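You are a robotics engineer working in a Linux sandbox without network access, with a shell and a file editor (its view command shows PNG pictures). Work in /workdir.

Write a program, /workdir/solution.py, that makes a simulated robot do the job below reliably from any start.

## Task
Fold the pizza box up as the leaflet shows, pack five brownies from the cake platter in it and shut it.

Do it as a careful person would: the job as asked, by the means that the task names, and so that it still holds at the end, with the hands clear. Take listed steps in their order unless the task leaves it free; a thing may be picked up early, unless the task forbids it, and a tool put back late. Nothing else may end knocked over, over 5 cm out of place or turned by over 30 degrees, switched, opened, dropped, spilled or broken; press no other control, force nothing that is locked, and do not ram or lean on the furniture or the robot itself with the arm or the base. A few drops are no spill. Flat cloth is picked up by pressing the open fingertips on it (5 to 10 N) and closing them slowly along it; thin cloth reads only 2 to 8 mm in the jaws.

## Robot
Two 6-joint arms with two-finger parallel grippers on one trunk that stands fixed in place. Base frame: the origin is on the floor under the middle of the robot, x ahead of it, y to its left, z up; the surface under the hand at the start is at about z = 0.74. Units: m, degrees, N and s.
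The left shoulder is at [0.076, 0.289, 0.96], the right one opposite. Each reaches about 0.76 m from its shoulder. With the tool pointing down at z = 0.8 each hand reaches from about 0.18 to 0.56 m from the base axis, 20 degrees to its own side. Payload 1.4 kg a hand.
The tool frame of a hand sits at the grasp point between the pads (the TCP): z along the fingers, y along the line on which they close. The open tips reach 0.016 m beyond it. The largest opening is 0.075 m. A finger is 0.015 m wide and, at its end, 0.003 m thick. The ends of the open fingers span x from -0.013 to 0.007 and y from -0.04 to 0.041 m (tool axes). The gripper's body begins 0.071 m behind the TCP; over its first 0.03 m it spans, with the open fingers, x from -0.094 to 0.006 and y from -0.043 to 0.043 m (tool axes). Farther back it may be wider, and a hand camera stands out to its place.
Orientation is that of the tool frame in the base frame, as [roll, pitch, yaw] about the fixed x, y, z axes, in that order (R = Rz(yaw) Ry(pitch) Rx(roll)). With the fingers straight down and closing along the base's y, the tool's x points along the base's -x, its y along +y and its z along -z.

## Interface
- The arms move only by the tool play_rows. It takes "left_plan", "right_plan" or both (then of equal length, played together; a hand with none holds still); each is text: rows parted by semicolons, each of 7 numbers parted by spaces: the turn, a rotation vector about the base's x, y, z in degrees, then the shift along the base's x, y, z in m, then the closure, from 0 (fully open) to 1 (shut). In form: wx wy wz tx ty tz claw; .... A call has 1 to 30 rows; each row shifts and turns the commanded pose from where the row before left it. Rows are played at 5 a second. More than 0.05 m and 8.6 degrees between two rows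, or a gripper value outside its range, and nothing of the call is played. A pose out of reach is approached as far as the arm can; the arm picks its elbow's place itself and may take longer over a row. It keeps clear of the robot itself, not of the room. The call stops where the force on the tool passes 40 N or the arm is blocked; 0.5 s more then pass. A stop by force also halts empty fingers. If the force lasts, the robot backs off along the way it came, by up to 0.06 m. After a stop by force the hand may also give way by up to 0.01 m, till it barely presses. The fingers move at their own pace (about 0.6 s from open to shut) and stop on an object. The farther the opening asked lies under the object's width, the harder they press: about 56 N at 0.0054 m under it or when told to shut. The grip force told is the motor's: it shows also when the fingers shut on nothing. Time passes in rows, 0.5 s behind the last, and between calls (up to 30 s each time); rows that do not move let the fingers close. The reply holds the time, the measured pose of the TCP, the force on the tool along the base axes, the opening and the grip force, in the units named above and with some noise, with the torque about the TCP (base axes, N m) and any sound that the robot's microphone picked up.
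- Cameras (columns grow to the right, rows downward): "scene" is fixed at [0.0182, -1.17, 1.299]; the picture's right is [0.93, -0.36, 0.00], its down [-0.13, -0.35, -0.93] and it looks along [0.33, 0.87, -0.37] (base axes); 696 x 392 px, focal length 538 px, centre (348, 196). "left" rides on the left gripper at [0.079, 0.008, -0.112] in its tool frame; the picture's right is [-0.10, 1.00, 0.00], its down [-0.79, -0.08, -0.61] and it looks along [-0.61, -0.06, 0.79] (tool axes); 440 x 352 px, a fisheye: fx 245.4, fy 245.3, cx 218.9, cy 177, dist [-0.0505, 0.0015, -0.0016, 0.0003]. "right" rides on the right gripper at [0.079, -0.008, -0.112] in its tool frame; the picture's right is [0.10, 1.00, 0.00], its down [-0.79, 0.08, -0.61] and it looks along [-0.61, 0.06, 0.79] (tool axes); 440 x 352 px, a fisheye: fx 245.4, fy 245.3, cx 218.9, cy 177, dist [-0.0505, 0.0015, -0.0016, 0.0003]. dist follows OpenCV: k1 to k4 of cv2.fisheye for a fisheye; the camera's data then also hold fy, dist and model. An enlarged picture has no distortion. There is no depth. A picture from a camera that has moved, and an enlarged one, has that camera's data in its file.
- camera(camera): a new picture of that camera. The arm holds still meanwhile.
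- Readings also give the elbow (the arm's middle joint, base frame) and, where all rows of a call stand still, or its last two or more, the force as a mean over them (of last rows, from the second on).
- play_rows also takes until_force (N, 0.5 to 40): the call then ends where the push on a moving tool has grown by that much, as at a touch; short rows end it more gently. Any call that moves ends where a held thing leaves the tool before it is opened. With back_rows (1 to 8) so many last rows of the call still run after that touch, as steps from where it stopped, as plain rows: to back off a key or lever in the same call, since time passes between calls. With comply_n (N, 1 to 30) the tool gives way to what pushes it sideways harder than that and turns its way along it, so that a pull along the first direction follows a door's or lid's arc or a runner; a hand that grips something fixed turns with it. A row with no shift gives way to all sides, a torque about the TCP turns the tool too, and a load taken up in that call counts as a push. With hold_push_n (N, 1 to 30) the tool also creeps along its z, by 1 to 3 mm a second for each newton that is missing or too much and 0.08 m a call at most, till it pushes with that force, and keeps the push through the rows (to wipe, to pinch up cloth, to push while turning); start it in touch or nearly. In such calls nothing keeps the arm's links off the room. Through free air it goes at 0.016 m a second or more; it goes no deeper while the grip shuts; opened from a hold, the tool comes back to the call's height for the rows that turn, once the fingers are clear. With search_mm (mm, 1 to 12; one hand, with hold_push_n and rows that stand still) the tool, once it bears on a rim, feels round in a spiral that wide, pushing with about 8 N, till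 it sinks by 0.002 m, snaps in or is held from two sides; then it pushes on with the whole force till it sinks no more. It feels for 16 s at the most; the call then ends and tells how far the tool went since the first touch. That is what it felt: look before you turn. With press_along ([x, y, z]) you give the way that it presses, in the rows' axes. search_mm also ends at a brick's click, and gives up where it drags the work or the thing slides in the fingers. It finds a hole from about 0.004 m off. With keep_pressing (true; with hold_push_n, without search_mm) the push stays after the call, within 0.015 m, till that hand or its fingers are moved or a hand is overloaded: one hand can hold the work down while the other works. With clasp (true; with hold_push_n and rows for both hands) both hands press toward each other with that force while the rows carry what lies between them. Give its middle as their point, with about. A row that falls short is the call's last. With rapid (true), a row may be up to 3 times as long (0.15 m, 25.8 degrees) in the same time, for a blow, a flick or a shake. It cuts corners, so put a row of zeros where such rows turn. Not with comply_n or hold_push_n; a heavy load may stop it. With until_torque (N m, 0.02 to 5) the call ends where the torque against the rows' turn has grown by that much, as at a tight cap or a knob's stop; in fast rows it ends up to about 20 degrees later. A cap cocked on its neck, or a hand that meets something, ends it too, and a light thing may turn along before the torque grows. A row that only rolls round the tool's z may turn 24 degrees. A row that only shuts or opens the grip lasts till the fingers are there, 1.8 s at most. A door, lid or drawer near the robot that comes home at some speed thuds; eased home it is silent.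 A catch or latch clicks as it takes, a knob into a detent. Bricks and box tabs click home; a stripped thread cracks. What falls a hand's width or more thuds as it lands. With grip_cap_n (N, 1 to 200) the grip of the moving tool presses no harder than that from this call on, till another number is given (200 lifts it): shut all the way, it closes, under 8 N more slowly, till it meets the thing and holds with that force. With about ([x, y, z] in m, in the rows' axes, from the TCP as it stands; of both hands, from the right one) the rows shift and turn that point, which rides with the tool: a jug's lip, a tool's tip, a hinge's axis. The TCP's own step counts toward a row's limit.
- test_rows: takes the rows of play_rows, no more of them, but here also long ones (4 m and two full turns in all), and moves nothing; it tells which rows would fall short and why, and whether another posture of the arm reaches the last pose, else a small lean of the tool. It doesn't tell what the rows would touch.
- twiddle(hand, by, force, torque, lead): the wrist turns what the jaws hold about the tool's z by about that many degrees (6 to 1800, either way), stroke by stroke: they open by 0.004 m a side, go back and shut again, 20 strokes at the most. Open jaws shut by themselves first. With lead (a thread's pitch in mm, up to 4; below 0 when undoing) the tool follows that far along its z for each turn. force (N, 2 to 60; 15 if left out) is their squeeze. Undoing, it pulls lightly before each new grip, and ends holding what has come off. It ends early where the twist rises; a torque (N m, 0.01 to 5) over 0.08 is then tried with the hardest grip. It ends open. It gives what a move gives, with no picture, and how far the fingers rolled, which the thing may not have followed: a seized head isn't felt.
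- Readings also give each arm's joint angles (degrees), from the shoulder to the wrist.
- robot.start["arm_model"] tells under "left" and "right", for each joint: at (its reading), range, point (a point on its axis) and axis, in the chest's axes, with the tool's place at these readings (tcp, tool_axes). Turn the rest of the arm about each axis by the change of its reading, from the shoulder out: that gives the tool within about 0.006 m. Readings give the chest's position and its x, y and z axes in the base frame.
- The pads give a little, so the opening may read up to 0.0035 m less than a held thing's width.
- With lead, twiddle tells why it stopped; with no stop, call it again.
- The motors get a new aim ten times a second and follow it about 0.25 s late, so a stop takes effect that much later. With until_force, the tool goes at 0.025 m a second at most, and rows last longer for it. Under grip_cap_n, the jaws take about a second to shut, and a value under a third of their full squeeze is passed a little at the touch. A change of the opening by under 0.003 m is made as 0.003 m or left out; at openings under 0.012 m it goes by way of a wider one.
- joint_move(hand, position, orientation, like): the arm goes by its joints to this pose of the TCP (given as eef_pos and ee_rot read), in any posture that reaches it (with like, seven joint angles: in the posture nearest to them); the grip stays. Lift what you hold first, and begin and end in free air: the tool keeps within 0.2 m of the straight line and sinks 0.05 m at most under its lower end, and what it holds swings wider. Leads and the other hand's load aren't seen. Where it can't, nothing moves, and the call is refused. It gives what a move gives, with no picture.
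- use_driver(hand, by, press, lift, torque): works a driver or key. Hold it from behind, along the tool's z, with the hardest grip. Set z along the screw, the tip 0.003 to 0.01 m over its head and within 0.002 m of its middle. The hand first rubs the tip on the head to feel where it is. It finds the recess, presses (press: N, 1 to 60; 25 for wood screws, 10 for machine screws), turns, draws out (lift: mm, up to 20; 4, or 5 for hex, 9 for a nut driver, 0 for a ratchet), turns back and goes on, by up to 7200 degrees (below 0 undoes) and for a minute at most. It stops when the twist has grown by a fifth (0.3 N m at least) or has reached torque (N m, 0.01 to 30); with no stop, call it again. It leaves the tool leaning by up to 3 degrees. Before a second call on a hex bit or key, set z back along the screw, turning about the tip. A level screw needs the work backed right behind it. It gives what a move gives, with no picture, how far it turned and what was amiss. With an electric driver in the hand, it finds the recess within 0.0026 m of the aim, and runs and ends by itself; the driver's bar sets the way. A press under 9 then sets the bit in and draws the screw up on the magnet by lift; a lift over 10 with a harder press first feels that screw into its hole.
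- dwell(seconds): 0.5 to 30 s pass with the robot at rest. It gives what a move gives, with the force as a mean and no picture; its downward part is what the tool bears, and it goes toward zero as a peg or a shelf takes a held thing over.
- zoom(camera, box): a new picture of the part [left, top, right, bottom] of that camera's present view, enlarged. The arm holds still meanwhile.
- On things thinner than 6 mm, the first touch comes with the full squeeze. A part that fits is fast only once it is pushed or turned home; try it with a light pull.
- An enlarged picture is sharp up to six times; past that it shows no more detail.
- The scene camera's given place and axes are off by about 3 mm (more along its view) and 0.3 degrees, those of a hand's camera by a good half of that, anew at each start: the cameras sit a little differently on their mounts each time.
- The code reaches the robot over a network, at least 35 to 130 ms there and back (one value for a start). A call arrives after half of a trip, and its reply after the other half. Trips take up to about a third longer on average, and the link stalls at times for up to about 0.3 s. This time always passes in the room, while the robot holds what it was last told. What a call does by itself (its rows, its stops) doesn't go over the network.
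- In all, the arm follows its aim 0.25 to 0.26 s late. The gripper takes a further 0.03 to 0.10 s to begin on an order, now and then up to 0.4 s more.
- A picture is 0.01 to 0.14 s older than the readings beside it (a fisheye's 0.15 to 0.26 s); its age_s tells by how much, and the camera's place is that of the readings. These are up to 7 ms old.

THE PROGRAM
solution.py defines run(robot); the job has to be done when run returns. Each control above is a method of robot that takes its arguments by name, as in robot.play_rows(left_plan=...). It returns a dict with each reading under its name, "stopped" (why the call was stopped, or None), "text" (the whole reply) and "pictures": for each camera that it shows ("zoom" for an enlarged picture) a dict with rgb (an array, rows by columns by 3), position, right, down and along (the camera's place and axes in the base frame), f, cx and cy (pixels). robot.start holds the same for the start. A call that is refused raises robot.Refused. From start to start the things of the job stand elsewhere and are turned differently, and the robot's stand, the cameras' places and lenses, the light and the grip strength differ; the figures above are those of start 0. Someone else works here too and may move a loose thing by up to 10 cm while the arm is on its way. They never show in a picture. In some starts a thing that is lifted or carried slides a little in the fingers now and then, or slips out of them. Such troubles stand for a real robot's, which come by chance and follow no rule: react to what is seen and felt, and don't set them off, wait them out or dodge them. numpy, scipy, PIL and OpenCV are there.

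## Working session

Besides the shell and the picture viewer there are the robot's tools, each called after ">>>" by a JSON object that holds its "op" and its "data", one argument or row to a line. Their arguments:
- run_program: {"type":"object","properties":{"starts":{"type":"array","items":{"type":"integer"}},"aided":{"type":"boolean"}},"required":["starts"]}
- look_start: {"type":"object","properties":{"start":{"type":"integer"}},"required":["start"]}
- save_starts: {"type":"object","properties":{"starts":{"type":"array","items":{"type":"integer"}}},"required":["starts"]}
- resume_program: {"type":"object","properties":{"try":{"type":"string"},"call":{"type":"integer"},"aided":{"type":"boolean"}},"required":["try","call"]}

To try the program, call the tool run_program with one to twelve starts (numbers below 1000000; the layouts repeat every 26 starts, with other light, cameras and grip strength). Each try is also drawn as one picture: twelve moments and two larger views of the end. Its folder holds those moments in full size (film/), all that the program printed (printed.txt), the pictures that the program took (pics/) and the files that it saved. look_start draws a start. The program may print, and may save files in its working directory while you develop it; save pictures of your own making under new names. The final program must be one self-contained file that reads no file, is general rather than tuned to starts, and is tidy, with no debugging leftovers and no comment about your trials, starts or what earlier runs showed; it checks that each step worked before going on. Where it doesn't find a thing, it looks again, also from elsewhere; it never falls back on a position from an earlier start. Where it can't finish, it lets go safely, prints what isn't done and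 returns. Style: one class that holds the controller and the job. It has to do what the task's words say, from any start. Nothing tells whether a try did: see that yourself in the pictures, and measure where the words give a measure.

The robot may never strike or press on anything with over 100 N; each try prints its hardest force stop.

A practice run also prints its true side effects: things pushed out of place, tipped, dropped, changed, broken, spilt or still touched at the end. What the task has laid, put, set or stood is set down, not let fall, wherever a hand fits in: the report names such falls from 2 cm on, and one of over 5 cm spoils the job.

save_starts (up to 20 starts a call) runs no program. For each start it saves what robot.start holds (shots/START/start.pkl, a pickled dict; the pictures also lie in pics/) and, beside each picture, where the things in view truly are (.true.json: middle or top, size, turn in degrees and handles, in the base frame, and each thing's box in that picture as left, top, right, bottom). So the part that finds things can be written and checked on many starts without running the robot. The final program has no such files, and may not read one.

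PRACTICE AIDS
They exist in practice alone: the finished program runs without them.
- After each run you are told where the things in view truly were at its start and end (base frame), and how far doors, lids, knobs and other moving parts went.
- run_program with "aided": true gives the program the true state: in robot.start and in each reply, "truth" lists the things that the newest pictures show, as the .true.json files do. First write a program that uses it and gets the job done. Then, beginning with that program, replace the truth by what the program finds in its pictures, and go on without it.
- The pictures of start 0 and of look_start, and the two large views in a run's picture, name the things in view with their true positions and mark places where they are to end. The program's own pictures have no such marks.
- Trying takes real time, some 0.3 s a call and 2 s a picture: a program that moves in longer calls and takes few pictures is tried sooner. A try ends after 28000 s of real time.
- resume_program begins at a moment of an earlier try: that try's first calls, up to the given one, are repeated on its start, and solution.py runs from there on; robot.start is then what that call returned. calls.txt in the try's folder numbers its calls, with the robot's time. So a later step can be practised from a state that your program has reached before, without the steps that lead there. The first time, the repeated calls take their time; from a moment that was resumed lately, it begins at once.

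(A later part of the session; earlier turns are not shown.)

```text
stage1 #17 t22; stage2 #97 t192; stage3 #115 t232; stage4 #149 t304; roll #187 t395; stage5 #205 t433; stage6 #288 t638; stage7 #392 t801; GIVEUP the lid does not stay shut
MARK stop #521 t1092 nBE=103 nS=89 nFE=90 BW=54 WT=76 nW=87 IW=103 FW=90 L=49 FL=43 fFE=90 fS=90 fW=92 fBE=103; MARK end #523 t1097 nBE=103 nS=89 nFE=90 BW=54 WT=76 nW=87 IW=103 FW=90 L=49 FL=43 fFE=90 fS=90 fW=92 fBE=103;

start 79: the program ran to its end; ended at 828 s after 399 calls; force stops 5, the hardest at 53 N; side effects: none; picture: runs/101_start79/film.png
truly, at the start (base frame, m): pizza box middle [0.325, -0.022, 0.741], turned 175.0 degrees; brownie middle [0.565, 0.005, 0.757], turned -91.0 degrees; pizza box inside top [0.325, -0.024, 0.743], turned 175.0 degrees; brownie middle [0.564, 0.083, 0.757], turned -92.0 degrees; brownie middle [0.566, -0.072, 0.757], turned -88.0 degrees; brownie middle [0.566, 0.16, 0.757], turned -87.0 degrees; brownie middle [0.565, -0.15, 0.757], turned -87.0 degrees; pizza box back wall middle [0.314, -0.149, 0.741], turned to -0.0 degrees (shut 90.0, open 0.0); pizza box right front ear middle [0.214, 0.115, 0.741], turned to -0.0 degrees (shut 90.0, open 0.0); pizza box front wall middle [0.336, 0.105, 0.741], turned to -0.0 degrees (shut 90.0, open 0.0); pizza box wall top middle [0.338, 0.134, 0.741], turned to -0.0 degrees (shut 90.0, open 0.0); pizza box right back ear middle [0.193, -0.138, 0.741], turned to 0.0 degrees (shut 90.0, open 0.0); pizza box inner wall middle [0.341, 0.162, 0.741], turned to 0.0 degrees (shut 90.0, open 0.0); pizza box lid middle [0.304, -0.27, 0.741], turned to 0.0 degrees (shut 90.0, open 0.0); pizza box left back ear middle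 [0.436, -0.159, 0.741], turned to 0.0 degrees (shut 90.0, open 0.0); pizza box right side middle [0.203, -0.012, 0.741], turned to 0.0 degrees (shut 90.0, open 0.0)
truly, at the end (base frame, m): pizza box wall top middle [0.364, 0.245, 0.793], turned to 86.5 degrees (shut 90.0, open 0.0); pizza box front wall middle [0.364, 0.248, 0.767], turned to 89.5 degrees (shut 90.0, open 0.0); pizza box inner wall middle [0.364, 0.241, 0.768], turned to 92.7 degrees (shut 90.0, open 0.0); pizza box lid middle [0.365, 0.141, 0.789], turned to 92.2 degrees (shut 90.0, open 0.0); pizza box right side middle [0.268, 0.146, 0.767], turned to 89.6 degrees (shut 90.0, open 0.0); pizza box right lid wing middle [0.273, 0.143, 0.769], turned to 92.2 degrees (shut 90.0, open 0.0); pizza box left side middle [0.461, 0.146, 0.767], turned to 90.8 degrees (shut 90.0, open 0.0); yellow t-shirt middle [0.673, 0.459, 0.773], its own corners (two of the hem, then the upper outer ends) [[0.658, 0.416, 0.741], [0.653, 0.47, 0.741], [0.654, 0.558, 0.741], [0.725, 0.414, 0.741]], the middle of its top edge [0.675, 0.489, 0.797], 19% lying open; folded teal t-shirt middle [0.665, -0.329, 0.771], turned -89.0 degrees; folded blue t-shirt middle [0.675, -0.325, 0.75], turned -91.0 degrees
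truly, parts that move: pizza box back wall turns from 90 (shut) to 0 (open) degrees: -0 at the start, -1.6 to 90.9 on the way, 89.8 at the end; pizza box right front ear turns from 90 (shut) to 0 (open) degrees: -0 at the start, -77 to 128.9 on the way, 89.6 at the end; pizza box front wall turns from 90 (shut) to 0 (open) degrees: -0 at the start, -0.1 to 90.7 on the way, 89.5 at the end; pizza box wall top turns from 90 (shut) to 0 (open) degrees: -0 at the start, -0 to 90.1 on the way, 86.5 at the end; pizza box right back ear turns from 90 (shut) to 0 (open) degrees: 0 at the start, -77 to 172 on the way, 102.5 at the end; pizza box inner wall turns from 90 (shut) to 0 (open) degrees: 0 at the start, 0 to 138.5 on the way, 92.7 at the end; pizza box lid turns from 90 (shut) to 0 (open) degrees: 0 at the start, -2.3 to 92.3 on the way, 92.2 at the end; pizza box left back ear turns from 90 (shut) to 0 (open) degrees: 0 at the start, -62.1 to 172 on the way, 102.5 at the end
stage1 #17 t23; stage2 #78 t156; stage3 #96 t194; stage4 #130 t267; roll #170 t362; stage5 #188 t400; stage6 #272 t606; stage7 #371 t764; stage8 #397 t824; MARK stop #397 t824 BW=90 nFE=90 FW=90 WT=86 nBE=102 IW=93 L=92 fBE=102 nS=90 FL=88 fW=94 nW=92 fS=91 fFE=90; MARK end #399 t828 BW=90 nFE=90 FW=90 WT=86 nBE=102 IW=93 L=92 fBE=102 nS=90 FL=88 fW=94 nW=92 fS=91 fFE=90;

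start 91: the program ran to its end; ended at 1200 s after 575 calls; force stops 4, the hardest at 42 N; side effects: none; picture: runs/101_start91/film.png
truly, at the start (base frame, m): pizza box middle [0.476, -0.11, 0.741], turned 174.0 degrees; brownie middle [0.716, -0.172, 0.757], turned -88.0 degrees; pizza box inside top [0.475, -0.112, 0.743], turned 174.0 degrees; brownie middle [0.714, -0.017, 0.757], turned -92.0 degrees; brownie middle [0.715, -0.25, 0.757], turned -87.0 degrees; brownie middle [0.716, 0.06, 0.757], turned -87.0 degrees; brownie middle [0.715, -0.095, 0.757], turned -91.0 degrees; pizza box right front ear middle [0.367, 0.029, 0.741], turned to -0.0 degrees (shut 90.0, open 0.0); pizza box right back ear middle [0.342, -0.224, 0.741], turned to 0.0 degrees (shut 90.0, open 0.0); pizza box inner wall middle [0.494, 0.074, 0.741], turned to 0.0 degrees (shut 90.0, open 0.0); pizza box wall top middle [0.491, 0.045, 0.741], turned to -0.0 degrees (shut 90.0, open 0.0); pizza box right side middle [0.354, -0.098, 0.741], turned to 0.0 degrees (shut 90.0, open 0.0); pizza box front wall middle [0.488, 0.017, 0.741], turned to -0.0 degrees (shut 90.0, open 0.0); pizza box right lid wing middle [0.339, -0.351, 0.741], turned to 0.0 degrees (shut 90.0, open 0.0); pizza box back wall middle [0.463, -0.237, 0.741], turned to -0.0 degrees (shut 90.0, open 0.0); pizza box lid middle [0.451, -0.358, 0.741], turned to 0.0 degrees (shut 90.0, open 0.0)
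truly, at the end (base frame, m): pizza box middle [0.448, 0.206, 0.741], turned 165.0 degrees; brownie middle [0.407, 0.264, 0.753], turned 173.0 degrees; brownie middle [0.497, 0.262, 0.753], turned 167.0 degrees; pizza box lid flap middle [0.464, 0.267, 0.834], turned to 21.4 degrees (shut 90.0, open 0.0); pizza box wall top middle [0.474, 0.301, 0.793], turned to 76.3 degrees (shut 90.0, open 0.0); pizza box front wall middle [0.474, 0.304, 0.767], turned to 89.6 degrees (shut 90.0, open 0.0); pizza box inner wall middle [0.473, 0.298, 0.769], turned to 102.7 degrees (shut 90.0, open 0.0); pizza box right side middle [0.354, 0.231, 0.767], turned to 88.4 degrees (shut 90.0, open 0.0); pizza box right back ear middle [0.34, 0.163, 0.767], turned to 172.0 degrees (shut 90.0, open 0.0); pizza box lid middle [0.435, 0.158, 0.804], turned to 122.3 degrees (shut 90.0, open 0.0); pizza box left side middle [0.542, 0.181, 0.767], turned to 88.4 degrees (shut 90.0, open 0.0); pizza box back wall middle [0.416, 0.089, 0.758], turned to 39.2 degrees (shut 90.0, open 0.0)
truly, parts that move: pizza box right front ear turns from 90 (shut) to 0 (open) degrees: -0 at the start, -76.2 to 132.9 on the way, 89.9 at the end; pizza box right back ear turns from 90 (shut) to 0 (open) degrees: 0 at the start, -76.1 to 172 on the way, 172 at the end; pizza box inner wall turns from 90 (shut) to 0 (open) degrees: 0 at the start, 0 to 136.3 on the way, 102.7 at the end; pizza box wall top turns from 90 (shut) to 0 (open) degrees: -0 at the start, -0 to 88 on the way, 76.3 at the end; pizza box right side turns from 90 (shut) to 0 (open) degrees: 0 at the start, 0 to 160.3 on the way, 88.4 at the end; pizza box front wall turns from 90 (shut) to 0 (open) degrees: -0 at the start, -0.1 to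 90.6 on the way, 89.6 at the end; pizza box right lid wing turns from 90 (shut) to 0 (open) degrees: 0 at the start, 0 to 158.8 on the way, 104.2 at the end; pizza box back wall turns from 90 (shut) to 0 (open) degrees: -0 at the start, -2.5 to 90.5 on the way, 39.2 at the end
stage1 #17 t22; stage2 #113 t222; stage3 #141 t276; stage4 #174 t349; roll #222 t454; stage5 #240 t495; stage6 #319 t703; stage7 #430 t886; stage8 #573 t1195; MARK stop #573 t1195 nFE=90 nBE=172 IW=103 WT=76 nS=88 FW=90 nW=104 BW=39 L=122 FL=21 fFE=90 fW=93 fBE=103 fS=92; MARK end #575 t1200 nFE=90 nBE=172 IW=103 WT=76 nS=88 FW=90 nW=104 BW=39 L=122 FL=21 fFE=90 fW=93 fBE=103 fS=92;

start 92: the program ran to its end; ended at 892 s after 427 calls; force stops 4, the hardest at 52 N; side effects: none; picture: runs/101_start92/film.png
truly, at the start (base frame, m): pizza box middle [0.338, -0.104, 0.741], turned 168.0 degrees; brownie middle [0.561, -0.089, 0.757], turned -90.0 degrees; pizza box inside top [0.338, -0.105, 0.743], turned 168.0 degrees; brownie middle [0.563, -0.244, 0.757], turned -86.0 degrees; brownie middle [0.561, 0.066, 0.757], turned -86.0 degrees; brownie middle [0.563, -0.167, 0.757], turned -87.0 degrees; brownie middle [0.56, -0.012, 0.757], turned -91.0 degrees; pizza box back wall middle [0.311, -0.228, 0.741], turned to -0.0 degrees (shut 90.0, open 0.0); pizza box lid middle [0.285, -0.347, 0.741], turned to -0.0 degrees (shut 90.0, open 0.0); pizza box left back ear middle [0.431, -0.254, 0.741], turned to 0.0 degrees (shut 90.0, open 0.0); pizza box right back ear middle [0.192, -0.202, 0.741], turned to 0.0 degrees (shut 90.0, open 0.0); pizza box left lid wing middle [0.394, -0.375, 0.741], turned to 0.0 degrees (shut 90.0, open 0.0); pizza box right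 lid wing middle [0.175, -0.327, 0.741], turned to 0.0 degrees (shut 90.0, open 0.0); pizza box left side middle [0.458, -0.13, 0.741], turned to 0.0 degrees (shut 90.0, open 0.0); pizza box right side middle [0.219, -0.078, 0.741], turned to 0.0 degrees (shut 90.0, open 0.0); pizza box lid flap middle [0.26, -0.462, 0.741], turned to 0.0 degrees (shut 90.0, open 0.0)
truly, at the end (base frame, m): pizza box wall top middle [0.354, 0.255, 0.793], turned to 82.9 degrees (shut 90.0, open 0.0); pizza box front wall middle [0.354, 0.258, 0.767], turned to 89.5 degrees (shut 90.0, open 0.0); pizza box inner wall middle [0.354, 0.251, 0.768], turned to 96.3 degrees (shut 90.0, open 0.0); pizza box lid flap middle [0.354, 0.246, 0.765], turned to 85.7 degrees (shut 90.0, open 0.0); pizza box lid middle [0.353, 0.149, 0.789], turned to 94.1 degrees (shut 90.0, open 0.0); pizza box right side middle [0.257, 0.158, 0.767], turned to 90.2 degrees (shut 90.0, open 0.0); pizza box right lid wing middle [0.262, 0.153, 0.769], turned to 92.6 degrees (shut 90.0, open 0.0); pizza box left side middle [0.449, 0.155, 0.767], turned to 90.4 degrees (shut 90.0, open 0.0); folded teal t-shirt middle [0.665, -0.43, 0.771], turned -89.0 degrees; yellow t-shirt middle [0.673, 0.359, 0.773], its own corners (two of the hem, then the upper outer ends) [[0.658, 0.316, 0.741], [0.653, 0.37, 0.741], [0.654, 0.458, 0.741], [0.725, 0.314, 0.741]], the middle of its top edge [0.675, 0.389, 0.797], 19% lying open; folded blue t-shirt middle [0.675, -0.426, 0.75], turned -91.0 degrees
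truly, parts that move: pizza box back wall turns from 90 (shut) to 0 (open) degrees: -0 at the start, -1.5 to 90.9 on the way, 87.8 at the end; pizza box lid turns from 90 (shut) to 0 (open) degrees: -0 at the start, -2.4 to 94.1 on the way, 94.1 at the end; pizza box left back ear turns from 90 (shut) to 0 (open) degrees: 0 at the start, -67.2 to 172 on the way, 101.4 at the end; pizza box right back ear turns from 90 (shut) to 0 (open) degrees: 0 at the start, -75.9 to 172 on the way, 102.6 at the end; pizza box left lid wing turns from 90 (shut) to 0 (open) degrees: 0 at the start, 0 to 159.4 on the way, 93.6 at the end; pizza box right lid wing turns from 90 (shut) to 0 (open) degrees: 0 at the start, 0 to 157.9 on the way, 92.6 at the end; pizza box left side turns from 90 (shut) to 0 (open) degrees: 0 at the start, 0 to 157.4 on the way, 90.4 at the end; pizza box right side turns from 90 (shut) to 0 (open) degrees: 0 at the start, 0 to 160.2 on the way, 90.2 at the end
stage1 #17 t23; stage2 #95 t182; stage3 #112 t219; stage4 #145 t291; roll #198 t417; stage5 #216 t455; stage6 #297 t664; stage7 #398 t827; stage8 #425 t889; MARK stop #425 t889 BW=88 L=94 fBE=101 nBE=103 fW=94 nW=93 fS=90 nS=90 FL=86 nFE=90 FW=90 WT=83 IW=96 fFE=90; MARK end #427 t892 BW=88 L=94 fBE=101 nBE=103 fW=94 nW=93 fS=90 nS=90 FL=86 nFE=90 FW=90 WT=83 IW=96 fFE=90;

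start 93: the program ran to its end; ended at 1072 s after 521 calls; force stops 4, the hardest at 46 N; side effects: none; picture: runs/101_start93/film.png
truly, at the start (base frame, m): pizza box middle [0.395, 0.103, 0.741], turned 157.0 degrees; brownie middle [0.615, 0.005, 0.757], turned -91.0 degrees; pizza box inside top [0.394, 0.101, 0.743], turned 157.0 degrees; brownie middle [0.616, 0.16, 0.757], turned -87.0 degrees; brownie middle [0.614, 0.083, 0.757], turned -92.0 degrees; brownie middle [0.616, -0.072, 0.757], turned -88.0 degrees; brownie middle [0.615, -0.15, 0.757], turned -87.0 degrees; pizza box lid middle [0.299, -0.127, 0.741], turned to -0.0 degrees (shut 90.0, open 0.0); pizza box right side middle [0.282, 0.15, 0.741], turned to 0.0 degrees (shut 90.0, open 0.0); pizza box right front ear middle [0.331, 0.268, 0.741], turned to -0.0 degrees (shut 90.0, open 0.0); pizza box left lid wing middle [0.402, -0.173, 0.741], turned to 0.0 degrees (shut 90.0, open 0.0); pizza box lid flap middle [0.254, -0.236, 0.741], turned to 0.0 degrees (shut 90.0, open 0.0); pizza box right lid wing middle [0.194, -0.088, 0.741], turned to 0.0 degrees (shut 90.0, open 0.0); pizza box back wall middle [0.346, -0.015, 0.741], turned to -0.0 degrees (shut 90.0, open 0.0); pizza box right back ear middle [0.233, 0.033, 0.741], turned to 0.0 degrees (shut 90.0, open 0.0); pizza box front wall middle [0.443, 0.221, 0.741], turned to -0.0 degrees (shut 90.0, open 0.0)
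truly, at the end (base frame, m): pizza box middle [0.388, 0.202, 0.741], turned -169.0 degrees; brownie middle [0.449, 0.188, 0.753], turned 47.0 degrees; pizza box inside top [0.388, 0.2, 0.743], turned -169.0 degrees; brownie middle [0.344, 0.167, 0.753], turned -4.0 degrees; brownie middle [0.409, 0.216, 0.753], turned -131.0 degrees; brownie middle [0.347, 0.215, 0.753], turned 177.0 degrees; brownie middle [0.369, 0.266, 0.753], turned -173.0 degrees; pizza box wall top middle [0.369, 0.298, 0.794], turned to 74.0 degrees (shut 90.0, open 0.0); pizza box front wall middle [0.369, 0.301, 0.767], turned to 89.7 degrees (shut 90.0, open 0.0); pizza box inner wall middle [0.37, 0.295, 0.769], turned to 104.9 degrees (shut 90.0, open 0.0); pizza box lid flap middle [0.39, 0.192, 0.949], turned to 59.5 degrees (shut 90.0, open 0.0); pizza box right side middle [0.293, 0.183, 0.767], turned to 89.1 degrees (shut 90.0, open 0.0); pizza box right lid wing middle [0.31, 0.124, 0.86], turned to 92.7 degrees (shut 90.0, open 0.0); pizza box left side middle [0.483, 0.22, 0.767], turned to 88.8 degrees (shut 90.0, open 0.0); pizza box lid middle [0.403, 0.123, 0.867], turned to 64.6 degrees (shut 90.0, open 0.0); pizza box left lid wing middle [0.489, 0.159, 0.86], turned to 92.5 degrees (shut 90.0, open 0.0)
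truly, parts that move: pizza box lid turns from 90 (shut) to 0 (open) degrees: -0 at the start, -2 to 99.6 on the way, 64.6 at the end; pizza box right side turns from 90 (shut) to 0 (open) degrees: 0 at the start, 0 to 160.7 on the way, 89.1 at the end; pizza box right front ear turns from 90 (shut) to 0 (open) degrees: -0 at the start, -77.5 to 134.7 on the way, 89.6 at the end; pizza box left lid wing turns from 90 (shut) to 0 (open) degrees: 0 at the start, 0 to 157.5 on the way, 92.5 at the end; pizza box lid flap turns from 90 (shut) to 0 (open) degrees: 0 at the start, -25.4 to 134.5 on the way, 59.5 at the end; pizza box right lid wing turns from 90 (shut) to 0 (open) degrees: 0 at the start, 0 to 157.6 on the way, 92.7 at the end; pizza box back wall turns from 90 (shut) to 0 (open) degrees: -0 at the start, -1.7 to 90.9 on the way, 60.2 at the end; pizza box right back ear turns from 90 (shut) to 0 (open) degrees: 0 at the start, -77.4 to 172 on the way, 125.8 at the end
stage1 #17 t23; stage2 #82 t153; stage3 #101 t193; stage4 #134 t264; roll #172 t352; stage5 #190 t390; stage6 #269 t590; stage7 #371 t751; GIVEUP the lid does not stay shut
MARK stop #519 t1067 L=65 nS=89 nFE=90 fW=93 FL=58 nW=93 BW=60 nBE=126 FW=90 WT=74 IW=105 fS=89 fBE=103 fFE=90; MARK end #521 t1072 L=65 nS=89 nFE=90 fW=92 FL=60 nW=93 BW=60 nBE=126 FW=90 WT=74 IW=105 fS=89 fBE=103 fFE=90;

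start 94: the program ran to its end; ended at 896 s after 449 calls; force stops 4, the hardest at 54 N; side effects: none; picture: runs/101_start94/film.png
truly, at the start (base frame, m): pizza box middle [0.37, 0.018, 0.741], turned -167.0 degrees; brownie middle [0.614, 0.083, 0.757], turned -92.0 degrees; pizza box inside top [0.37, 0.017, 0.743], turned -167.0 degrees; brownie middle [0.615, -0.15, 0.757], turned -87.0 degrees; brownie middle [0.616, 0.16, 0.757], turned -87.0 degrees; brownie middle [0.616, -0.072, 0.757], turned -88.0 degrees; brownie middle [0.615, 0.005, 0.757], turned -91.0 degrees; pizza box wall top middle [0.336, 0.171, 0.741], turned to -0.0 degrees (shut 90.0, open 0.0); pizza box front wall middle [0.342, 0.143, 0.741], turned to -0.0 degrees (shut 90.0, open 0.0); pizza box inner wall middle [0.329, 0.198, 0.741], turned to 0.0 degrees (shut 90.0, open 0.0); pizza box left front ear middle [0.461, 0.17, 0.741], turned to -0.0 degrees (shut 90.0, open 0.0); pizza box right back ear middle [0.279, -0.132, 0.741], turned to 0.0 degrees (shut 90.0, open 0.0); pizza box right front ear middle [0.223, 0.116, 0.741], turned to -0.0 degrees (shut 90.0, open 0.0); pizza box back wall middle [0.398, -0.106, 0.741], turned to -0.0 degrees (shut 90.0, open 0.0); pizza box left side middle [0.489, 0.045, 0.741], turned to 0.0 degrees (shut 90.0, open 0.0); pizza box right lid wing middle [0.316, -0.253, 0.741], turned to 0.0 degrees (shut 90.0, open 0.0)
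truly, at the end (base frame, m): pizza box wall top middle [0.355, 0.242, 0.793], turned to 85.0 degrees (shut 90.0, open 0.0); pizza box front wall middle [0.355, 0.246, 0.767], turned to 89.5 degrees (shut 90.0, open 0.0); pizza box inner wall middle [0.355, 0.239, 0.768], turned to 94.2 degrees (shut 90.0, open 0.0); pizza box lid flap middle [0.355, 0.234, 0.765], turned to 85.6 degrees (shut 90.0, open 0.0); pizza box lid middle [0.353, 0.137, 0.789], turned to 94.2 degrees (shut 90.0, open 0.0); pizza box right side middle [0.257, 0.146, 0.767], turned to 90.1 degrees (shut 90.0, open 0.0); pizza box right lid wing middle [0.262, 0.142, 0.769], turned to 92.2 degrees (shut 90.0, open 0.0); pizza box left side middle [0.45, 0.142, 0.767], turned to 89.8 degrees (shut 90.0, open 0.0)
truly, parts that move: pizza box wall top turns from 90 (shut) to 0 (open) degrees: -0 at the start, -0 to 87.7 on the way, 85 at the end; pizza box front wall turns from 90 (shut) to 0 (open) degrees: -0 at the start, -0.6 to 90.7 on the way, 89.5 at the end; pizza box inner wall turns from 90 (shut) to 0 (open) degrees: 0 at the start, 0 to 138.9 on the way, 94.2 at the end; pizza box left front ear turns from 90 (shut) to 0 (open) degrees: -0 at the start, -77.8 to 134.3 on the way, 89.6 at the end; pizza box right back ear turns from 90 (shut) to 0 (open) degrees: 0 at the start, -76.8 to 172 on the way, 102.4 at the end; pizza box right front ear turns from 90 (shut) to 0 (open) degrees: -0 at the start, -76.9 to 130.2 on the way, 89.6 at the end; pizza box back wall turns from 90 (shut) to 0 (open) degrees: -0 at the start, -0.7 to 90.9 on the way, 90.9 at the end; pizza box left side turns from 90 (shut) to 0 (open) degrees: 0 at the start, -0.1 to 160.8 on the way, 89.8 at the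 end
stage1 #17 t22; stage2 #123 t219; stage3 #141 t258; stage4 #175 t330; roll #216 t424; stage5 #231 t458; stage6 #310 t661; stage7 #421 t833; stage8 #447 t892; MARK stop #447 t892 WT=85 FW=90 IW=94 fFE=90 nBE=102 nFE=90 BW=91 fS=90 nW=92 nS=90 FL=86 L=94 fBE=103 fW=93; MARK end #449 t896 WT=85 FW=90 IW=94 fFE=90 nBE=102 nFE=90 BW=91 fS=90 nW=92 nS=90 FL=86 L=94 fBE=103 fW=93;

start 95: the program ran to its end; ended at 1173 s after 581 calls; force stops 8, the hardest at 53 N; side effects: none; picture: runs/101_start95/film.png
truly, at the start (base frame, m): pizza box middle [0.391, -0.064, 0.741], turned -167.0 degrees; brownie middle [0.615, -0.2, 0.757], turned -87.0 degrees; pizza box inside top [0.392, -0.065, 0.743], turned -167.0 degrees; brownie middle [0.616, 0.11, 0.757], turned -87.0 degrees; brownie middle [0.614, 0.033, 0.757], turned -92.0 degrees; brownie middle [0.615, -0.045, 0.757], turned -91.0 degrees; brownie middle [0.616, -0.122, 0.757], turned -88.0 degrees; pizza box right back ear middle [0.301, -0.215, 0.741], turned to 0.0 degrees (shut 90.0, open 0.0); pizza box back wall middle [0.42, -0.188, 0.741], turned to -0.0 degrees (shut 90.0, open 0.0); pizza box right side middle [0.272, -0.091, 0.741], turned to 0.0 degrees (shut 90.0, open 0.0); pizza box right lid wing middle [0.339, -0.335, 0.741], turned to 0.0 degrees (shut 90.0, open 0.0); pizza box inner wall middle [0.35, 0.116, 0.741], turned to 0.0 degrees (shut 90.0, open 0.0); pizza box wall top middle [0.356, 0.088, 0.741], turned to -0.0 degrees (shut 90.0, open 0.0); pizza box lid middle [0.447, -0.307, 0.741], turned to 0.0 degrees (shut 90.0, open 0.0); pizza box front wall middle [0.363, 0.06, 0.741], turned to -0.0 degrees (shut 90.0, open 0.0); pizza box right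 front ear middle [0.244, 0.033, 0.741], turned to -0.0 degrees (shut 90.0, open 0.0)
truly, at the end (base frame, m): pizza box middle [0.354, 0.286, 0.741], turned -164.0 degrees; brownie middle [0.396, 0.247, 0.753], turned 20.0 degrees; pizza box inside top [0.355, 0.284, 0.743], turned -164.0 degrees; brownie middle [0.32, 0.23, 0.753], turned 13.0 degrees; brownie middle [0.392, 0.297, 0.753], turned 20.0 degrees; brownie middle [0.315, 0.278, 0.753], turned -167.0 degrees; brownie middle [0.38, 0.344, 0.753], turned -160.0 degrees; pizza box wall top middle [0.328, 0.381, 0.793], turned to 79.1 degrees (shut 90.0, open 0.0); pizza box front wall middle [0.327, 0.384, 0.767], turned to 89.6 degrees (shut 90.0, open 0.0); pizza box inner wall middle [0.329, 0.377, 0.769], turned to 99.9 degrees (shut 90.0, open 0.0); pizza box right side middle [0.261, 0.26, 0.767], turned to 88.7 degrees (shut 90.0, open 0.0); pizza box lid flap middle [0.384, 0.179, 0.983], turned to 47.1 degrees (shut 90.0, open 0.0); pizza box left side middle [0.447, 0.312, 0.767], turned to 90.6 degrees (shut 90.0, open 0.0); pizza box right lid wing middle [0.294, 0.153, 0.876], turned to 86.1 degrees (shut 90.0, open 0.0); pizza box left lid wing middle [0.472, 0.202, 0.876], turned to 93.1 degrees (shut 90.0, open 0.0); pizza box lid middle [0.39, 0.158, 0.874], turned to 48.8 degrees (shut 90.0, open 0.0)
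truly, parts that move: pizza box right back ear turns from 90 (shut) to 0 (open) degrees: 0 at the start, -77.7 to 172 on the way, 102.4 at the end; pizza box back wall turns from 90 (shut) to 0 (open) degrees: -0 at the start, -1.5 to 90.9 on the way, 53.5 at the end; pizza box right side turns from 90 (shut) to 0 (open) degrees: 0 at the start, 0 to 160.7 on the way, 88.7 at the end; pizza box right lid wing turns from 90 (shut) to 0 (open) degrees: 0 at the start, 0 to 157.3 on the way, 86.1 at the end; pizza box inner wall turns from 90 (shut) to 0 (open) degrees: 0 at the start, 0 to 140.3 on the way, 99.9 at the end; pizza box wall top turns from 90 (shut) to 0 (open) degrees: -0 at the start, -1.1 to 89.9 on the way, 79.1 at the end; pizza box lid turns from 90 (shut) to 0 (open) degrees: 0 at the start, -1.8 to 87.6 on the way, 48.8 at the end; pizza box front wall turns from 90 (shut) to 0 (open) degrees: -0 at the start, -0.1 to 90.7 on the way, 89.6 at the end
stage1 #17 t21; stage2 #134 t253; stage3 #154 t294; stage4 #189 t367; roll #230 t460; stage5 #257 t502; stage6 #337 t708; stage7 #448 t876; GIVEUP the lid does not stay shut
MARK stop #579 t1168 nBE=102 BW=54 nS=89 nW=86 IW=100 WT=79 L=49 FW=90 nFE=90 FL=47 fFE=90 fS=91 fW=93 fBE=103; MARK end #581 t1173 nBE=102 BW=54 nS=89 nW=86 IW=100 WT=79 L=49 FW=90 nFE=90 FL=47 fFE=90 fS=91 fW=93 fBE=103;

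start 96: the program ran to its end; ended at 1083 s after 528 calls; force stops 3, the hardest at 46 N; side effects: none; picture: runs/101_start96/film.png
truly, at the start (base frame, m): pizza box middle [0.406, 0.026, 0.741], turned 170.0 degrees; brownie middle [0.61, -0.141, 0.757], turned -87.0 degrees; pizza box inside top [0.406, 0.024, 0.743], turned 170.0 degrees; brownie middle [0.61, 0.014, 0.757], turned -91.0 degrees; brownie middle [0.611, 0.169, 0.757], turned -87.0 degrees; brownie middle [0.609, 0.092, 0.757], turned -92.0 degrees; brownie middle [0.611, -0.063, 0.757], turned -88.0 degrees; pizza box right back ear middle [0.265, -0.079, 0.741], turned to 0.0 degrees (shut 90.0, open 0.0); pizza box back wall middle [0.385, -0.1, 0.741], turned to -0.0 degrees (shut 90.0, open 0.0); pizza box right lid wing middle [0.253, -0.205, 0.741], turned to 0.0 degrees (shut 90.0, open 0.0); pizza box lid middle [0.364, -0.22, 0.741], turned to 0.0 degrees (shut 90.0, open 0.0); pizza box right front ear middle [0.307, 0.172, 0.741], turned to -0.0 degrees (shut 90.0, open 0.0); pizza box right side middle [0.286, 0.046, 0.741], turned to 0.0 degrees (shut 90.0, open 0.0); pizza box front wall middle [0.428, 0.151, 0.741], turned to -0.0 degrees (shut 90.0, open 0.0); pizza box wall top middle [0.433, 0.18, 0.741], turned to -0.0 degrees (shut 90.0, open 0.0); pizza box inner wall middle [0.437, 0.208, 0.741], turned to 0.0 degrees (shut 90.0, open 0.0)
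truly, at the end (base frame, m): pizza box middle [0.368, 0.265, 0.741], turned -163.0 degrees; brownie middle [0.421, 0.233, 0.753], turned 20.0 degrees; pizza box inside top [0.368, 0.263, 0.743], turned -163.0 degrees; brownie middle [0.332, 0.206, 0.753], turned 18.0 degrees; brownie middle [0.404, 0.278, 0.753], turned -159.0 degrees; brownie middle [0.319, 0.252, 0.753], turned -162.0 degrees; brownie middle [0.389, 0.324, 0.753], turned -159.0 degrees; pizza box wall top middle [0.338, 0.359, 0.793], turned to 80.1 degrees (shut 90.0, open 0.0); pizza box front wall middle [0.337, 0.362, 0.767], turned to 89.5 degrees (shut 90.0, open 0.0); pizza box inner wall middle [0.339, 0.355, 0.769], turned to 99.0 degrees (shut 90.0, open 0.0); pizza box left side middle [0.46, 0.294, 0.767], turned to 88.7 degrees (shut 90.0, open 0.0); pizza box right side middle [0.275, 0.236, 0.767], turned to 88.7 degrees (shut 90.0, open 0.0); pizza box lid flap middle [0.403, 0.153, 0.973], turned to 79.5 degrees (shut 90.0, open 0.0); pizza box left lid wing middle [0.493, 0.181, 0.877], turned to 83.0 degrees (shut 90.0, open 0.0); pizza box right lid wing middle [0.313, 0.124, 0.877], turned to 83.5 degrees (shut 90.0, open 0.0); pizza box lid middle [0.409, 0.133, 0.873], turned to 46.8 degrees (shut 90.0, open 0.0)
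truly, parts that move: pizza box right back ear turns from 90 (shut) to 0 (open) degrees: 0 at the start, -76.8 to 172 on the way, 102.6 at the end; pizza box back wall turns from 90 (shut) to 0 (open) degrees: -0 at the start, -0.3 to 90.9 on the way, 64.9 at the end; pizza box right lid wing turns from 90 (shut) to 0 (open) degrees: 0 at the start, 0 to 158.4 on the way, 83.5 at the end; pizza box lid turns from 90 (shut) to 0 (open) degrees: 0 at the start, -1.8 to 81 on the way, 46.8 at the end; pizza box right front ear turns from 90 (shut) to 0 (open) degrees: -0 at the start, -76.9 to 134.7 on the way, 89.6 at the end; pizza box right side turns from 90 (shut) to 0 (open) degrees: 0 at the start, 0 to 160.5 on the way, 88.7 at the end; pizza box front wall turns from 90 (shut) to 0 (open) degrees: -0 at the start, -0.9 to 90.6 on the way, 89.5 at the end; pizza box wall top turns from 90 (shut) to 0 (open) degrees: -0 at the start, -1.4 to 89.8 on the way, 80.1 at the end
stage1 #17 t22; stage2 #91 t169; stage3 #109 t208; stage4 #143 t280; roll #180 t366; stage5 #193 t395; stage6 #276 t602; stage7 #378 t762; GIVEUP the lid does not stay shut
MARK stop #526 t1078 nBE=103 BW=65 nW=84 L=48 nFE=90 nS=89 FW=90 WT=80 IW=99 FL=96 fFE=90 fS=89 fW=83 fBE=103; MARK end #528 t1083 nBE=103 BW=65 nW=84 L=48 nFE=90 nS=89 FW=90 WT=80 IW=99 FL=80 fFE=90 fS=89 fW=83 fBE=103;

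start 97: the program ran to its end; ended at 825 s after 393 calls; force stops 4, the hardest at 49 N; side effects: none; picture: runs/101_start97/film.png
truly, at the start (base frame, m): pizza box middle [0.327, -0.082, 0.741], turned 174.0 degrees; brownie middle [0.566, -0.122, 0.757], turned -88.0 degrees; pizza box inside top [0.327, -0.084, 0.743], turned 174.0 degrees; brownie middle [0.565, -0.2, 0.757], turned -87.0 degrees; brownie middle [0.566, 0.11, 0.757], turned -87.0 degrees; brownie middle [0.564, 0.033, 0.757], turned -92.0 degrees; brownie middle [0.565, -0.045, 0.757], turned -91.0 degrees; pizza box back wall middle [0.314, -0.209, 0.741], turned to -0.0 degrees (shut 90.0, open 0.0); pizza box left back ear middle [0.435, -0.221, 0.741], turned to 0.0 degrees (shut 90.0, open 0.0); pizza box left side middle [0.449, -0.095, 0.741], turned to 0.0 degrees (shut 90.0, open 0.0); pizza box right back ear middle [0.193, -0.196, 0.741], turned to 0.0 degrees (shut 90.0, open 0.0); pizza box right front ear middle [0.219, 0.057, 0.741], turned to -0.0 degrees (shut 90.0, open 0.0); pizza box lid middle [0.301, -0.33, 0.741], turned to 0.0 degrees (shut 90.0, open 0.0); pizza box right side middle [0.206, -0.07, 0.741], turned to 0.0 degrees (shut 90.0, open 0.0); pizza box wall top middle [0.344, 0.073, 0.741], turned to -0.0 degrees (shut 90.0, open 0.0); pizza box inner wall middle [0.347, 0.101, 0.741], turned to 0.0 degrees (shut 90.0, open 0.0)
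truly, at the end (base frame, m): pizza box wall top middle [0.361, 0.241, 0.793], turned to 86.9 degrees (shut 90.0, open 0.0); pizza box front wall middle [0.361, 0.244, 0.767], turned to 89.5 degrees (shut 90.0, open 0.0); pizza box inner wall middle [0.361, 0.237, 0.768], turned to 92.3 degrees (shut 90.0, open 0.0); pizza box lid flap middle [0.361, 0.233, 0.765], turned to 86.2 degrees (shut 90.0, open 0.0); pizza box lid middle [0.357, 0.136, 0.789], turned to 93.7 degrees (shut 90.0, open 0.0); pizza box right side middle [0.261, 0.146, 0.767], turned to 89.7 degrees (shut 90.0, open 0.0); pizza box right lid wing middle [0.266, 0.142, 0.769], turned to 92.4 degrees (shut 90.0, open 0.0); pizza box left side middle [0.454, 0.139, 0.767], turned to 90.7 degrees (shut 90.0, open 0.0); yellow t-shirt middle [0.673, 0.409, 0.773], its own corners (two of the hem, then the upper outer ends) [[0.658, 0.366, 0.741], [0.653, 0.42, 0.741], [0.654, 0.508, 0.741], [0.725, 0.364, 0.741]], the middle of its top edge [0.675, 0.439, 0.797], 19% lying open; folded teal t-shirt middle [0.665, -0.38, 0.771], turned -89.0 degrees
truly, parts that move: pizza box back wall turns from 90 (shut) to 0 (open) degrees: -0 at the start, -1.6 to 90.9 on the way, 88.2 at the end; pizza box left back ear turns from 90 (shut) to 0 (open) degrees: 0 at the start, -63.5 to 172 on the way, 102.7 at the end; pizza box left side turns from 90 (shut) to 0 (open) degrees: 0 at the start, 0 to 156.2 on the way, 90.7 at the end; pizza box right back ear turns from 90 (shut) to 0 (open) degrees: 0 at the start, -76.7 to 172 on the way, 102.5 at the end; pizza box right front ear turns from 90 (shut) to 0 (open) degrees: -0 at the start, -76.7 to 133.7 on the way, 89.6 at the end; pizza box lid turns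 from 90 (shut) to 0 (open) degrees: 0 at the start, -3.2 to 93.7 on the way, 93.7 at the end; pizza box right side turns from 90 (shut) to 0 (open) degrees: 0 at the start, 0 to 160.4 on the way, 89.7 at the end; pizza box wall top turns from 90 (shut) to 0 (open) degrees: -0 at the start, -0.9 to 89.7 on the way, 86.9 at the end
stage1 #17 t22; stage2 #80 t150; stage3 #98 t188; stage4 #131 t260; roll #167 t348; stage5 #182 t382; stage6 #263 t593; stage7 #365 t759; stage8 #391 t821; MARK stop #391 t821 BW=88 fBE=103 fS=91 nBE=102 nFE=90 L=94 nS=90 WT=87 IW=92 FL=86 FW=90 fW=94 nW=92 fFE=90; MARK end #393 t825 BW=88 fBE=103 fS=91 nBE=102 nFE=90 L=94 nS=90 WT=87 IW=92 FL=86 FW=90 fW=94 nW=92 fFE=90;

start 98: the program ran to its end; ended at 1230 s after 607 calls; force stops 4, the hardest at 50 N; side effects: none; picture: runs/101_start98/film.png
truly, at the start (base frame, m): pizza box middle [0.376, 0.053, 0.741], turned -179.0 degrees; brownie middle [0.615, -0.15, 0.757], turned -87.0 degrees; pizza box inside top [0.376, 0.051, 0.743], turned -179.0 degrees; brownie middle [0.616, 0.16, 0.757], turned -87.0 degrees; brownie middle [0.616, -0.072, 0.757], turned -88.0 degrees; brownie middle [0.614, 0.083, 0.757], turned -92.0 degrees; brownie middle [0.615, 0.005, 0.757], turned -91.0 degrees; pizza box right front ear middle [0.251, 0.178, 0.741], turned to -0.0 degrees (shut 90.0, open 0.0); pizza box front wall middle [0.373, 0.18, 0.741], turned to -0.0 degrees (shut 90.0, open 0.0); pizza box wall top middle [0.373, 0.209, 0.741], turned to -0.0 degrees (shut 90.0, open 0.0); pizza box inner wall middle [0.372, 0.237, 0.741], turned to 0.0 degrees (shut 90.0, open 0.0); pizza box right side middle [0.254, 0.05, 0.741], turned to 0.0 degrees (shut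 90.0, open 0.0); pizza box lid flap middle [0.382, -0.314, 0.741], turned to 0.0 degrees (shut 90.0, open 0.0); pizza box left front ear middle [0.495, 0.182, 0.741], turned to -0.0 degrees (shut 90.0, open 0.0); pizza box left side middle [0.498, 0.055, 0.741], turned to 0.0 degrees (shut 90.0, open 0.0); pizza box right back ear middle [0.256, -0.076, 0.741], turned to 0.0 degrees (shut 90.0, open 0.0)
truly, at the end (base frame, m): pizza box middle [0.352, 0.293, 0.742], turned -177.0 degrees; brownie middle [0.404, 0.269, 0.753], turned 3.0 degrees; pizza box inside top [0.352, 0.291, 0.743], turned -177.0 degrees; brownie middle [0.296, 0.311, 0.753], turned 3.0 degrees; brownie middle [0.388, 0.317, 0.753], turned -177.0 degrees; brownie middle [0.389, 0.365, 0.753], turned 93.0 degrees; brownie middle [0.298, 0.36, 0.753], turned -177.0 degrees; pizza box wall top middle [0.347, 0.391, 0.793], turned to 75.0 degrees (shut 90.0, open 0.0); pizza box inner wall middle [0.347, 0.388, 0.769], turned to 105.2 degrees (shut 90.0, open 0.0); pizza box front wall middle [0.346, 0.394, 0.767], turned to 89.8 degrees (shut 90.0, open 0.0); pizza box right side middle [0.255, 0.287, 0.767], turned to 88.5 degrees (shut 90.0, open 0.0); pizza box left side middle [0.449, 0.298, 0.767], turned to 89.6 degrees (shut 90.0, open 0.0); pizza box left back ear middle [0.426, 0.205, 0.768], turned to 102.0 degrees (shut 90.0, open 0.0); pizza box right back ear middle [0.267, 0.162, 0.768], turned to 10.2 degrees (shut 90.0, open 0.0); pizza box back wall middle [0.359, 0.166, 0.742], turned to -0.6 degrees (shut 90.0, open 0.0); pizza box right lid wing middle [0.273, 0.056, 0.806], turned to 89.6 degrees (shut 90.0, open 0.0)
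truly, parts that move: pizza box right front ear turns from 90 (shut) to 0 (open) degrees: -0 at the start, -78 to 132.5 on the way, 89.6 at the end; pizza box front wall turns from 90 (shut) to 0 (open) degrees: -0 at the start, -0.1 to 90.6 on the way, 89.8 at the end; pizza box wall top turns from 90 (shut) to 0 (open) degrees: -0 at the start, -1.1 to 90.2 on the way, 75 at the end; pizza box inner wall turns from 90 (shut) to 0 (open) degrees: 0 at the start, 0 to 139.6 on the way, 105.2 at the end; pizza box right side turns from 90 (shut) to 0 (open) degrees: 0 at the start, 0 to 160.8 on the way, 88.5 at the end; pizza box lid flap turns from 90 (shut) to 0 (open) degrees: 0 at the start, -22.3 to 131.2 on the way, 74.2 at the end; pizza box left front ear turns from 90 (shut) to 0 (open) degrees: -0 at the start, -61 to 133.4 on the way, 89.6 at the end; pizza box left side turns from 90 (shut) to 0 (open) degrees: 0 at the start, 0 to 157.4 on the way, 89.6 at the end
stage1 #17 t21; stage2 #106 t210; stage3 #125 t249; stage4 #159 t321; roll #200 t414; stage5 #215 t447; stage6 #311 t683; stage7 #479 t941; GIVEUP the lid does not stay shut
MARK stop #605 t1224 nFE=90 FW=90 WT=75 IW=105 nS=88 FL=74 fFE=90 fS=90 nBE=10 nW=90 fBE=102 L=28 fW=94; MARK end #607 t1230 nFE=90 FW=90 WT=75 IW=105 nS=88 FL=74 fFE=90 fS=90 nBE=10 nW=90 fBE=102 L=28 fW=94;
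```

```bash
cd /workdir; for s in 64 77 79 92 94 97 88 91 93 95 96 98; do echo "== $s"; grep "MARK stage[567]" runs/101_start$s/log.txt | cut -c1-170; done; echo; for s in 61 80 82 84 86 87 89 90; do echo "== 098 $s"; grep "MARK stage[67]" runs/098_start$s/log.txt | cut -c1-170; done
```

```text
== 64
MARK stage5 #237 t485 WT=87 IW=92 FW=90 nBE=85 nFE=90 fFE=90 nS=91 fS=84 fBE=101
MARK stage6 #323 t704 WT=88 IW=91 FW=89 nBE=102 BW=24 nFE=90 nW=93 fFE=90 nS=90 FL=78 fS=91 fW=95 fBE=103
MARK stage7 #464 t921 WT=88 IW=91 FW=89 nBE=102 BW=23 nFE=90 nW=93 fFE=90 nS=90 FL=78 fS=91 fW=95 fBE=103
== 77
MARK stage5 #219 t477 nS=90 nBE=97 nFE=90 FW=89 WT=88 IW=91 fS=82 fBE=99 fFE=90
MARK stage6 #301 t690 nS=90 nBE=103 nFE=90 FW=90 WT=85 nW=92 IW=94 fS=90 L=3 FL=77 fW=93 fBE=103 fFE=90
MARK stage7 #409 t864 nS=90 nBE=103 nFE=90 BW=23 FW=90 WT=85 nW=92 IW=94 fS=90 L=3 FL=77 fW=93 fBE=98 fFE=90
== 79
MARK stage5 #188 t400 nFE=90 FW=90 WT=86 nBE=96 IW=93 fBE=96 nS=90 fS=80 fFE=90
MARK stage6 #272 t606 BW=24 nFE=90 FW=89 WT=89 nBE=103 IW=90 fBE=103 nS=90 FL=79 fW=94 nW=92 fS=91 fFE=90
MARK stage7 #371 t764 BW=24 nFE=90 FW=89 WT=89 nBE=102 IW=90 fBE=103 nS=89 FL=79 fW=94 nW=92 fS=91 fFE=90
== 92
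MARK stage5 #216 t455 fBE=95 nBE=97 fS=80 nS=90 nFE=90 FW=90 WT=87 IW=93 fFE=90
MARK stage6 #297 t664 BW=22 fBE=102 nBE=103 fW=94 nW=93 fS=90 nS=90 FL=79 nFE=90 FW=90 WT=85 IW=94 fFE=90
MARK stage7 #398 t827 BW=22 L=-2 fBE=102 nBE=103 fW=94 nW=93 fS=90 nS=90 FL=79 nFE=90 FW=90 WT=85 IW=94 fFE=90
== 94
MARK stage5 #231 t458 WT=86 FW=90 IW=93 fFE=90 nBE=94 nFE=90 fS=82 nS=91 fBE=97
MARK stage6 #310 t661 WT=87 FW=89 IW=92 fFE=90 nBE=102 nFE=90 BW=23 fS=90 nW=92 nS=90 FL=79 L=2 fBE=103 fW=94
MARK stage7 #421 t833 WT=87 FW=89 IW=92 fFE=90 nBE=102 nFE=90 BW=22 fS=90 nW=92 nS=90 FL=79 fBE=103 fW=94
== 97
MARK stage5 #182 t382 fBE=97 fS=82 nBE=95 nFE=90 nS=91 WT=86 IW=93 FW=90 fFE=90
MARK stage6 #263 t593 fBE=103 fS=91 nBE=102 nFE=90 nS=90 WT=89 IW=90 FL=78 FW=89 fW=94 nW=92 fFE=90
MARK stage7 #365 t759 BW=24 fBE=103 fS=91 nBE=102 nFE=90 nS=90 WT=89 IW=90 FL=78 FW=89 fW=94 nW=92 fFE=90
== 88
MARK stage5 #205 t433 nBE=97 nS=90 nFE=90 WT=87 IW=92 FW=90 fFE=90 fS=81 fBE=98
MARK stage6 #288 t638 nBE=103 nS=90 nFE=90 WT=85 nW=92 IW=94 FW=90 FL=77 fFE=90 fS=90 fW=93 fBE=103
MARK stage7 #392 t801 nBE=103 nS=90 nFE=90 BW=25 WT=85 nW=92 IW=94 FW=90 FL=77 fFE=90 fS=90 fW=93 fBE=103
== 91
MARK stage5 #240 t495 nFE=90 nBE=96 IW=93 WT=87 nS=90 FW=89 fFE=90 fBE=97 fS=90
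MARK stage6 #319 t703 nFE=90 nBE=103 IW=94 WT=85 nS=90 FW=90 nW=93 L=2 FL=77 fFE=90 fW=93 fBE=103 fS=90
MARK stage7 #430 t886 nFE=90 nBE=88 IW=94 WT=85 nS=90 FW=90 nW=93 BW=24 L=2 FL=77 fFE=90 fW=93 fBE=100 fS=90
== 93
MARK stage5 #190 t390 nS=90 nFE=90 nBE=93 FW=90 WT=87 IW=92 fS=90 fBE=99 fFE=90
MARK stage6 #269 t590 L=3 nS=90 nFE=90 fW=92 FL=78 nW=93 nBE=102 FW=90 WT=86 IW=93 fS=90 fBE=103 fFE=90
MARK stage7 #371 t751 L=2 nS=90 nFE=90 fW=92 FL=78 nW=93 BW=25 nBE=102 FW=90 WT=86 IW=93 fS=90 fBE=103 fFE=90
== 95
MARK stage5 #257 t502 nBE=94 nS=91 IW=90 WT=89 FW=90 nFE=90 fFE=90 fS=83 fBE=98
MARK stage6 #337 t708 nBE=102 nS=90 nW=92 IW=90 WT=89 L=3 FW=89 nFE=90 FL=80 fFE=90 fS=91 fW=93 fBE=103
MARK stage7 #448 t876 nBE=102 BW=21 nS=90 nW=92 IW=90 WT=89 L=3 FW=89 nFE=90 FL=80 fFE=90 fS=91 fW=93 fBE=103
== 96
MARK stage5 #193 t395 nBE=94 nFE=90 nS=91 FW=90 WT=88 IW=91 fFE=90 fS=91 fBE=99
MARK stage6 #276 t602 nBE=102 nW=93 L=2 nFE=90 nS=90 FW=89 WT=90 IW=90 FL=79 fFE=90 fS=91 fW=92 fBE=103
MARK stage7 #378 t762 nBE=102 BW=23 nW=93 L=2 nFE=90 nS=90 FW=89 WT=90 IW=90 FL=79 fFE=90 fS=91 fW=92 fBE=103
== 98
MARK stage5 #215 t447 nFE=90 FW=90 WT=87 IW=92 nS=90 fFE=90 fS=90 nBE=10 fBE=98
MARK stage6 #311 t683 nFE=90 FW=89 WT=90 IW=89 nS=90 FL=74 fFE=90 fS=90 nBE=10 nW=94 BW=-2 fBE=103 L=25 fW=94
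MARK stage7 #479 t941 nFE=90 FW=89 WT=90 IW=89 nS=90 FL=74 fFE=90 fS=90 nBE=10 nW=94 fBE=103 L=21 fW=94

== 098 61
MARK stage6 #270 t606 nBE=102 nW=86 BW=22 nS=89 IW=92 fBE=103 fW=94 FL=80 WT=87 nFE=90 FW=89 fFE=90 fS=91
MARK stage7 #376 t772 nBE=102 nW=86 BW=22 nS=89 IW=92 fBE=103 fW=94 FL=80 WT=87 nFE=90 FW=89 fFE=90 fS=91
== 098 80
MARK stage6 #277 t611 nS=90 nBE=102 nFE=90 nW=92 FW=89 WT=87 fBE=103 FL=78 IW=92 fW=93 fS=91 fFE=90
MARK stage7 #381 t779 BW=22 nS=90 nBE=102 nFE=90 L=-2 nW=92 FW=89 WT=87 fBE=103 FL=78 IW=92 fW=93 fS=91 fFE=90
== 098 82
MARK stage6 #288 t631 nS=90 nBE=102 nFE=90 nW=92 FW=90 WT=86 L=2 IW=93 FL=79 fBE=103 fS=90 fFE=90 fW=94
MARK stage7 #398 t803 nS=90 nBE=100 nFE=90 BW=23 nW=92 FW=90 WT=86 IW=93 FL=79 fBE=99 fS=90 fFE=90 fW=94
== 098 84
MARK stage6 #288 t653 WT=89 IW=90 FW=89 fFE=90 nFE=90 BW=20 fS=90 nBE=102 nS=90 FL=80 nW=93 fBE=103 fW=94
MARK stage7 #390 t822 WT=89 IW=90 FW=89 fFE=90 nFE=90 BW=20 fS=90 nBE=102 nS=90 FL=80 L=-2 nW=93 fBE=103 fW=94
== 098 86
MARK stage6 #284 t629 IW=90 WT=89 FW=89 fBE=103 fW=93 fFE=90 nFE=90 FL=80 fS=90 nS=90 nW=93 nBE=102
MARK stage7 #397 t811 IW=90 WT=89 BW=20 FW=89 fBE=100 fW=93 fFE=90 nFE=90 FL=80 fS=90 nS=90 nW=93 nBE=102
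== 098 87
MARK stage6 #297 t662 FW=90 WT=86 IW=93 nFE=90 fFE=90 nBE=102 nW=92 nS=89 fS=90 FL=80 fBE=103 fW=94
MARK stage7 #400 t823 FW=90 WT=86 IW=93 nFE=90 fFE=90 BW=20 nBE=102 nW=92 nS=89 fS=90 FL=80 fBE=103 fW=94
== 098 89
MARK stage6 #300 t659 nFE=90 BW=21 nS=90 nBE=103 nW=93 FW=90 fW=94 fBE=103 FL=79 WT=84 IW=95 fFE=90 fS=91
MARK stage7 #404 t822 nFE=90 BW=21 nS=90 nBE=103 nW=93 FW=90 fW=94 fBE=100 FL=79 WT=84 IW=95 fFE=90 fS=91
== 098 90
MARK stage6 #304 t669 WT=89 FW=89 IW=90 nBE=102 nW=92 nFE=90 fFE=90 nS=90 FL=78 fS=90 fBE=103 fW=94
MARK stage7 #431 t872 WT=89 FW=89 IW=90 nBE=102 nW=92 BW=25 nFE=90 fFE=90 nS=90 FL=77 fS=90 fBE=103 fW=94
```

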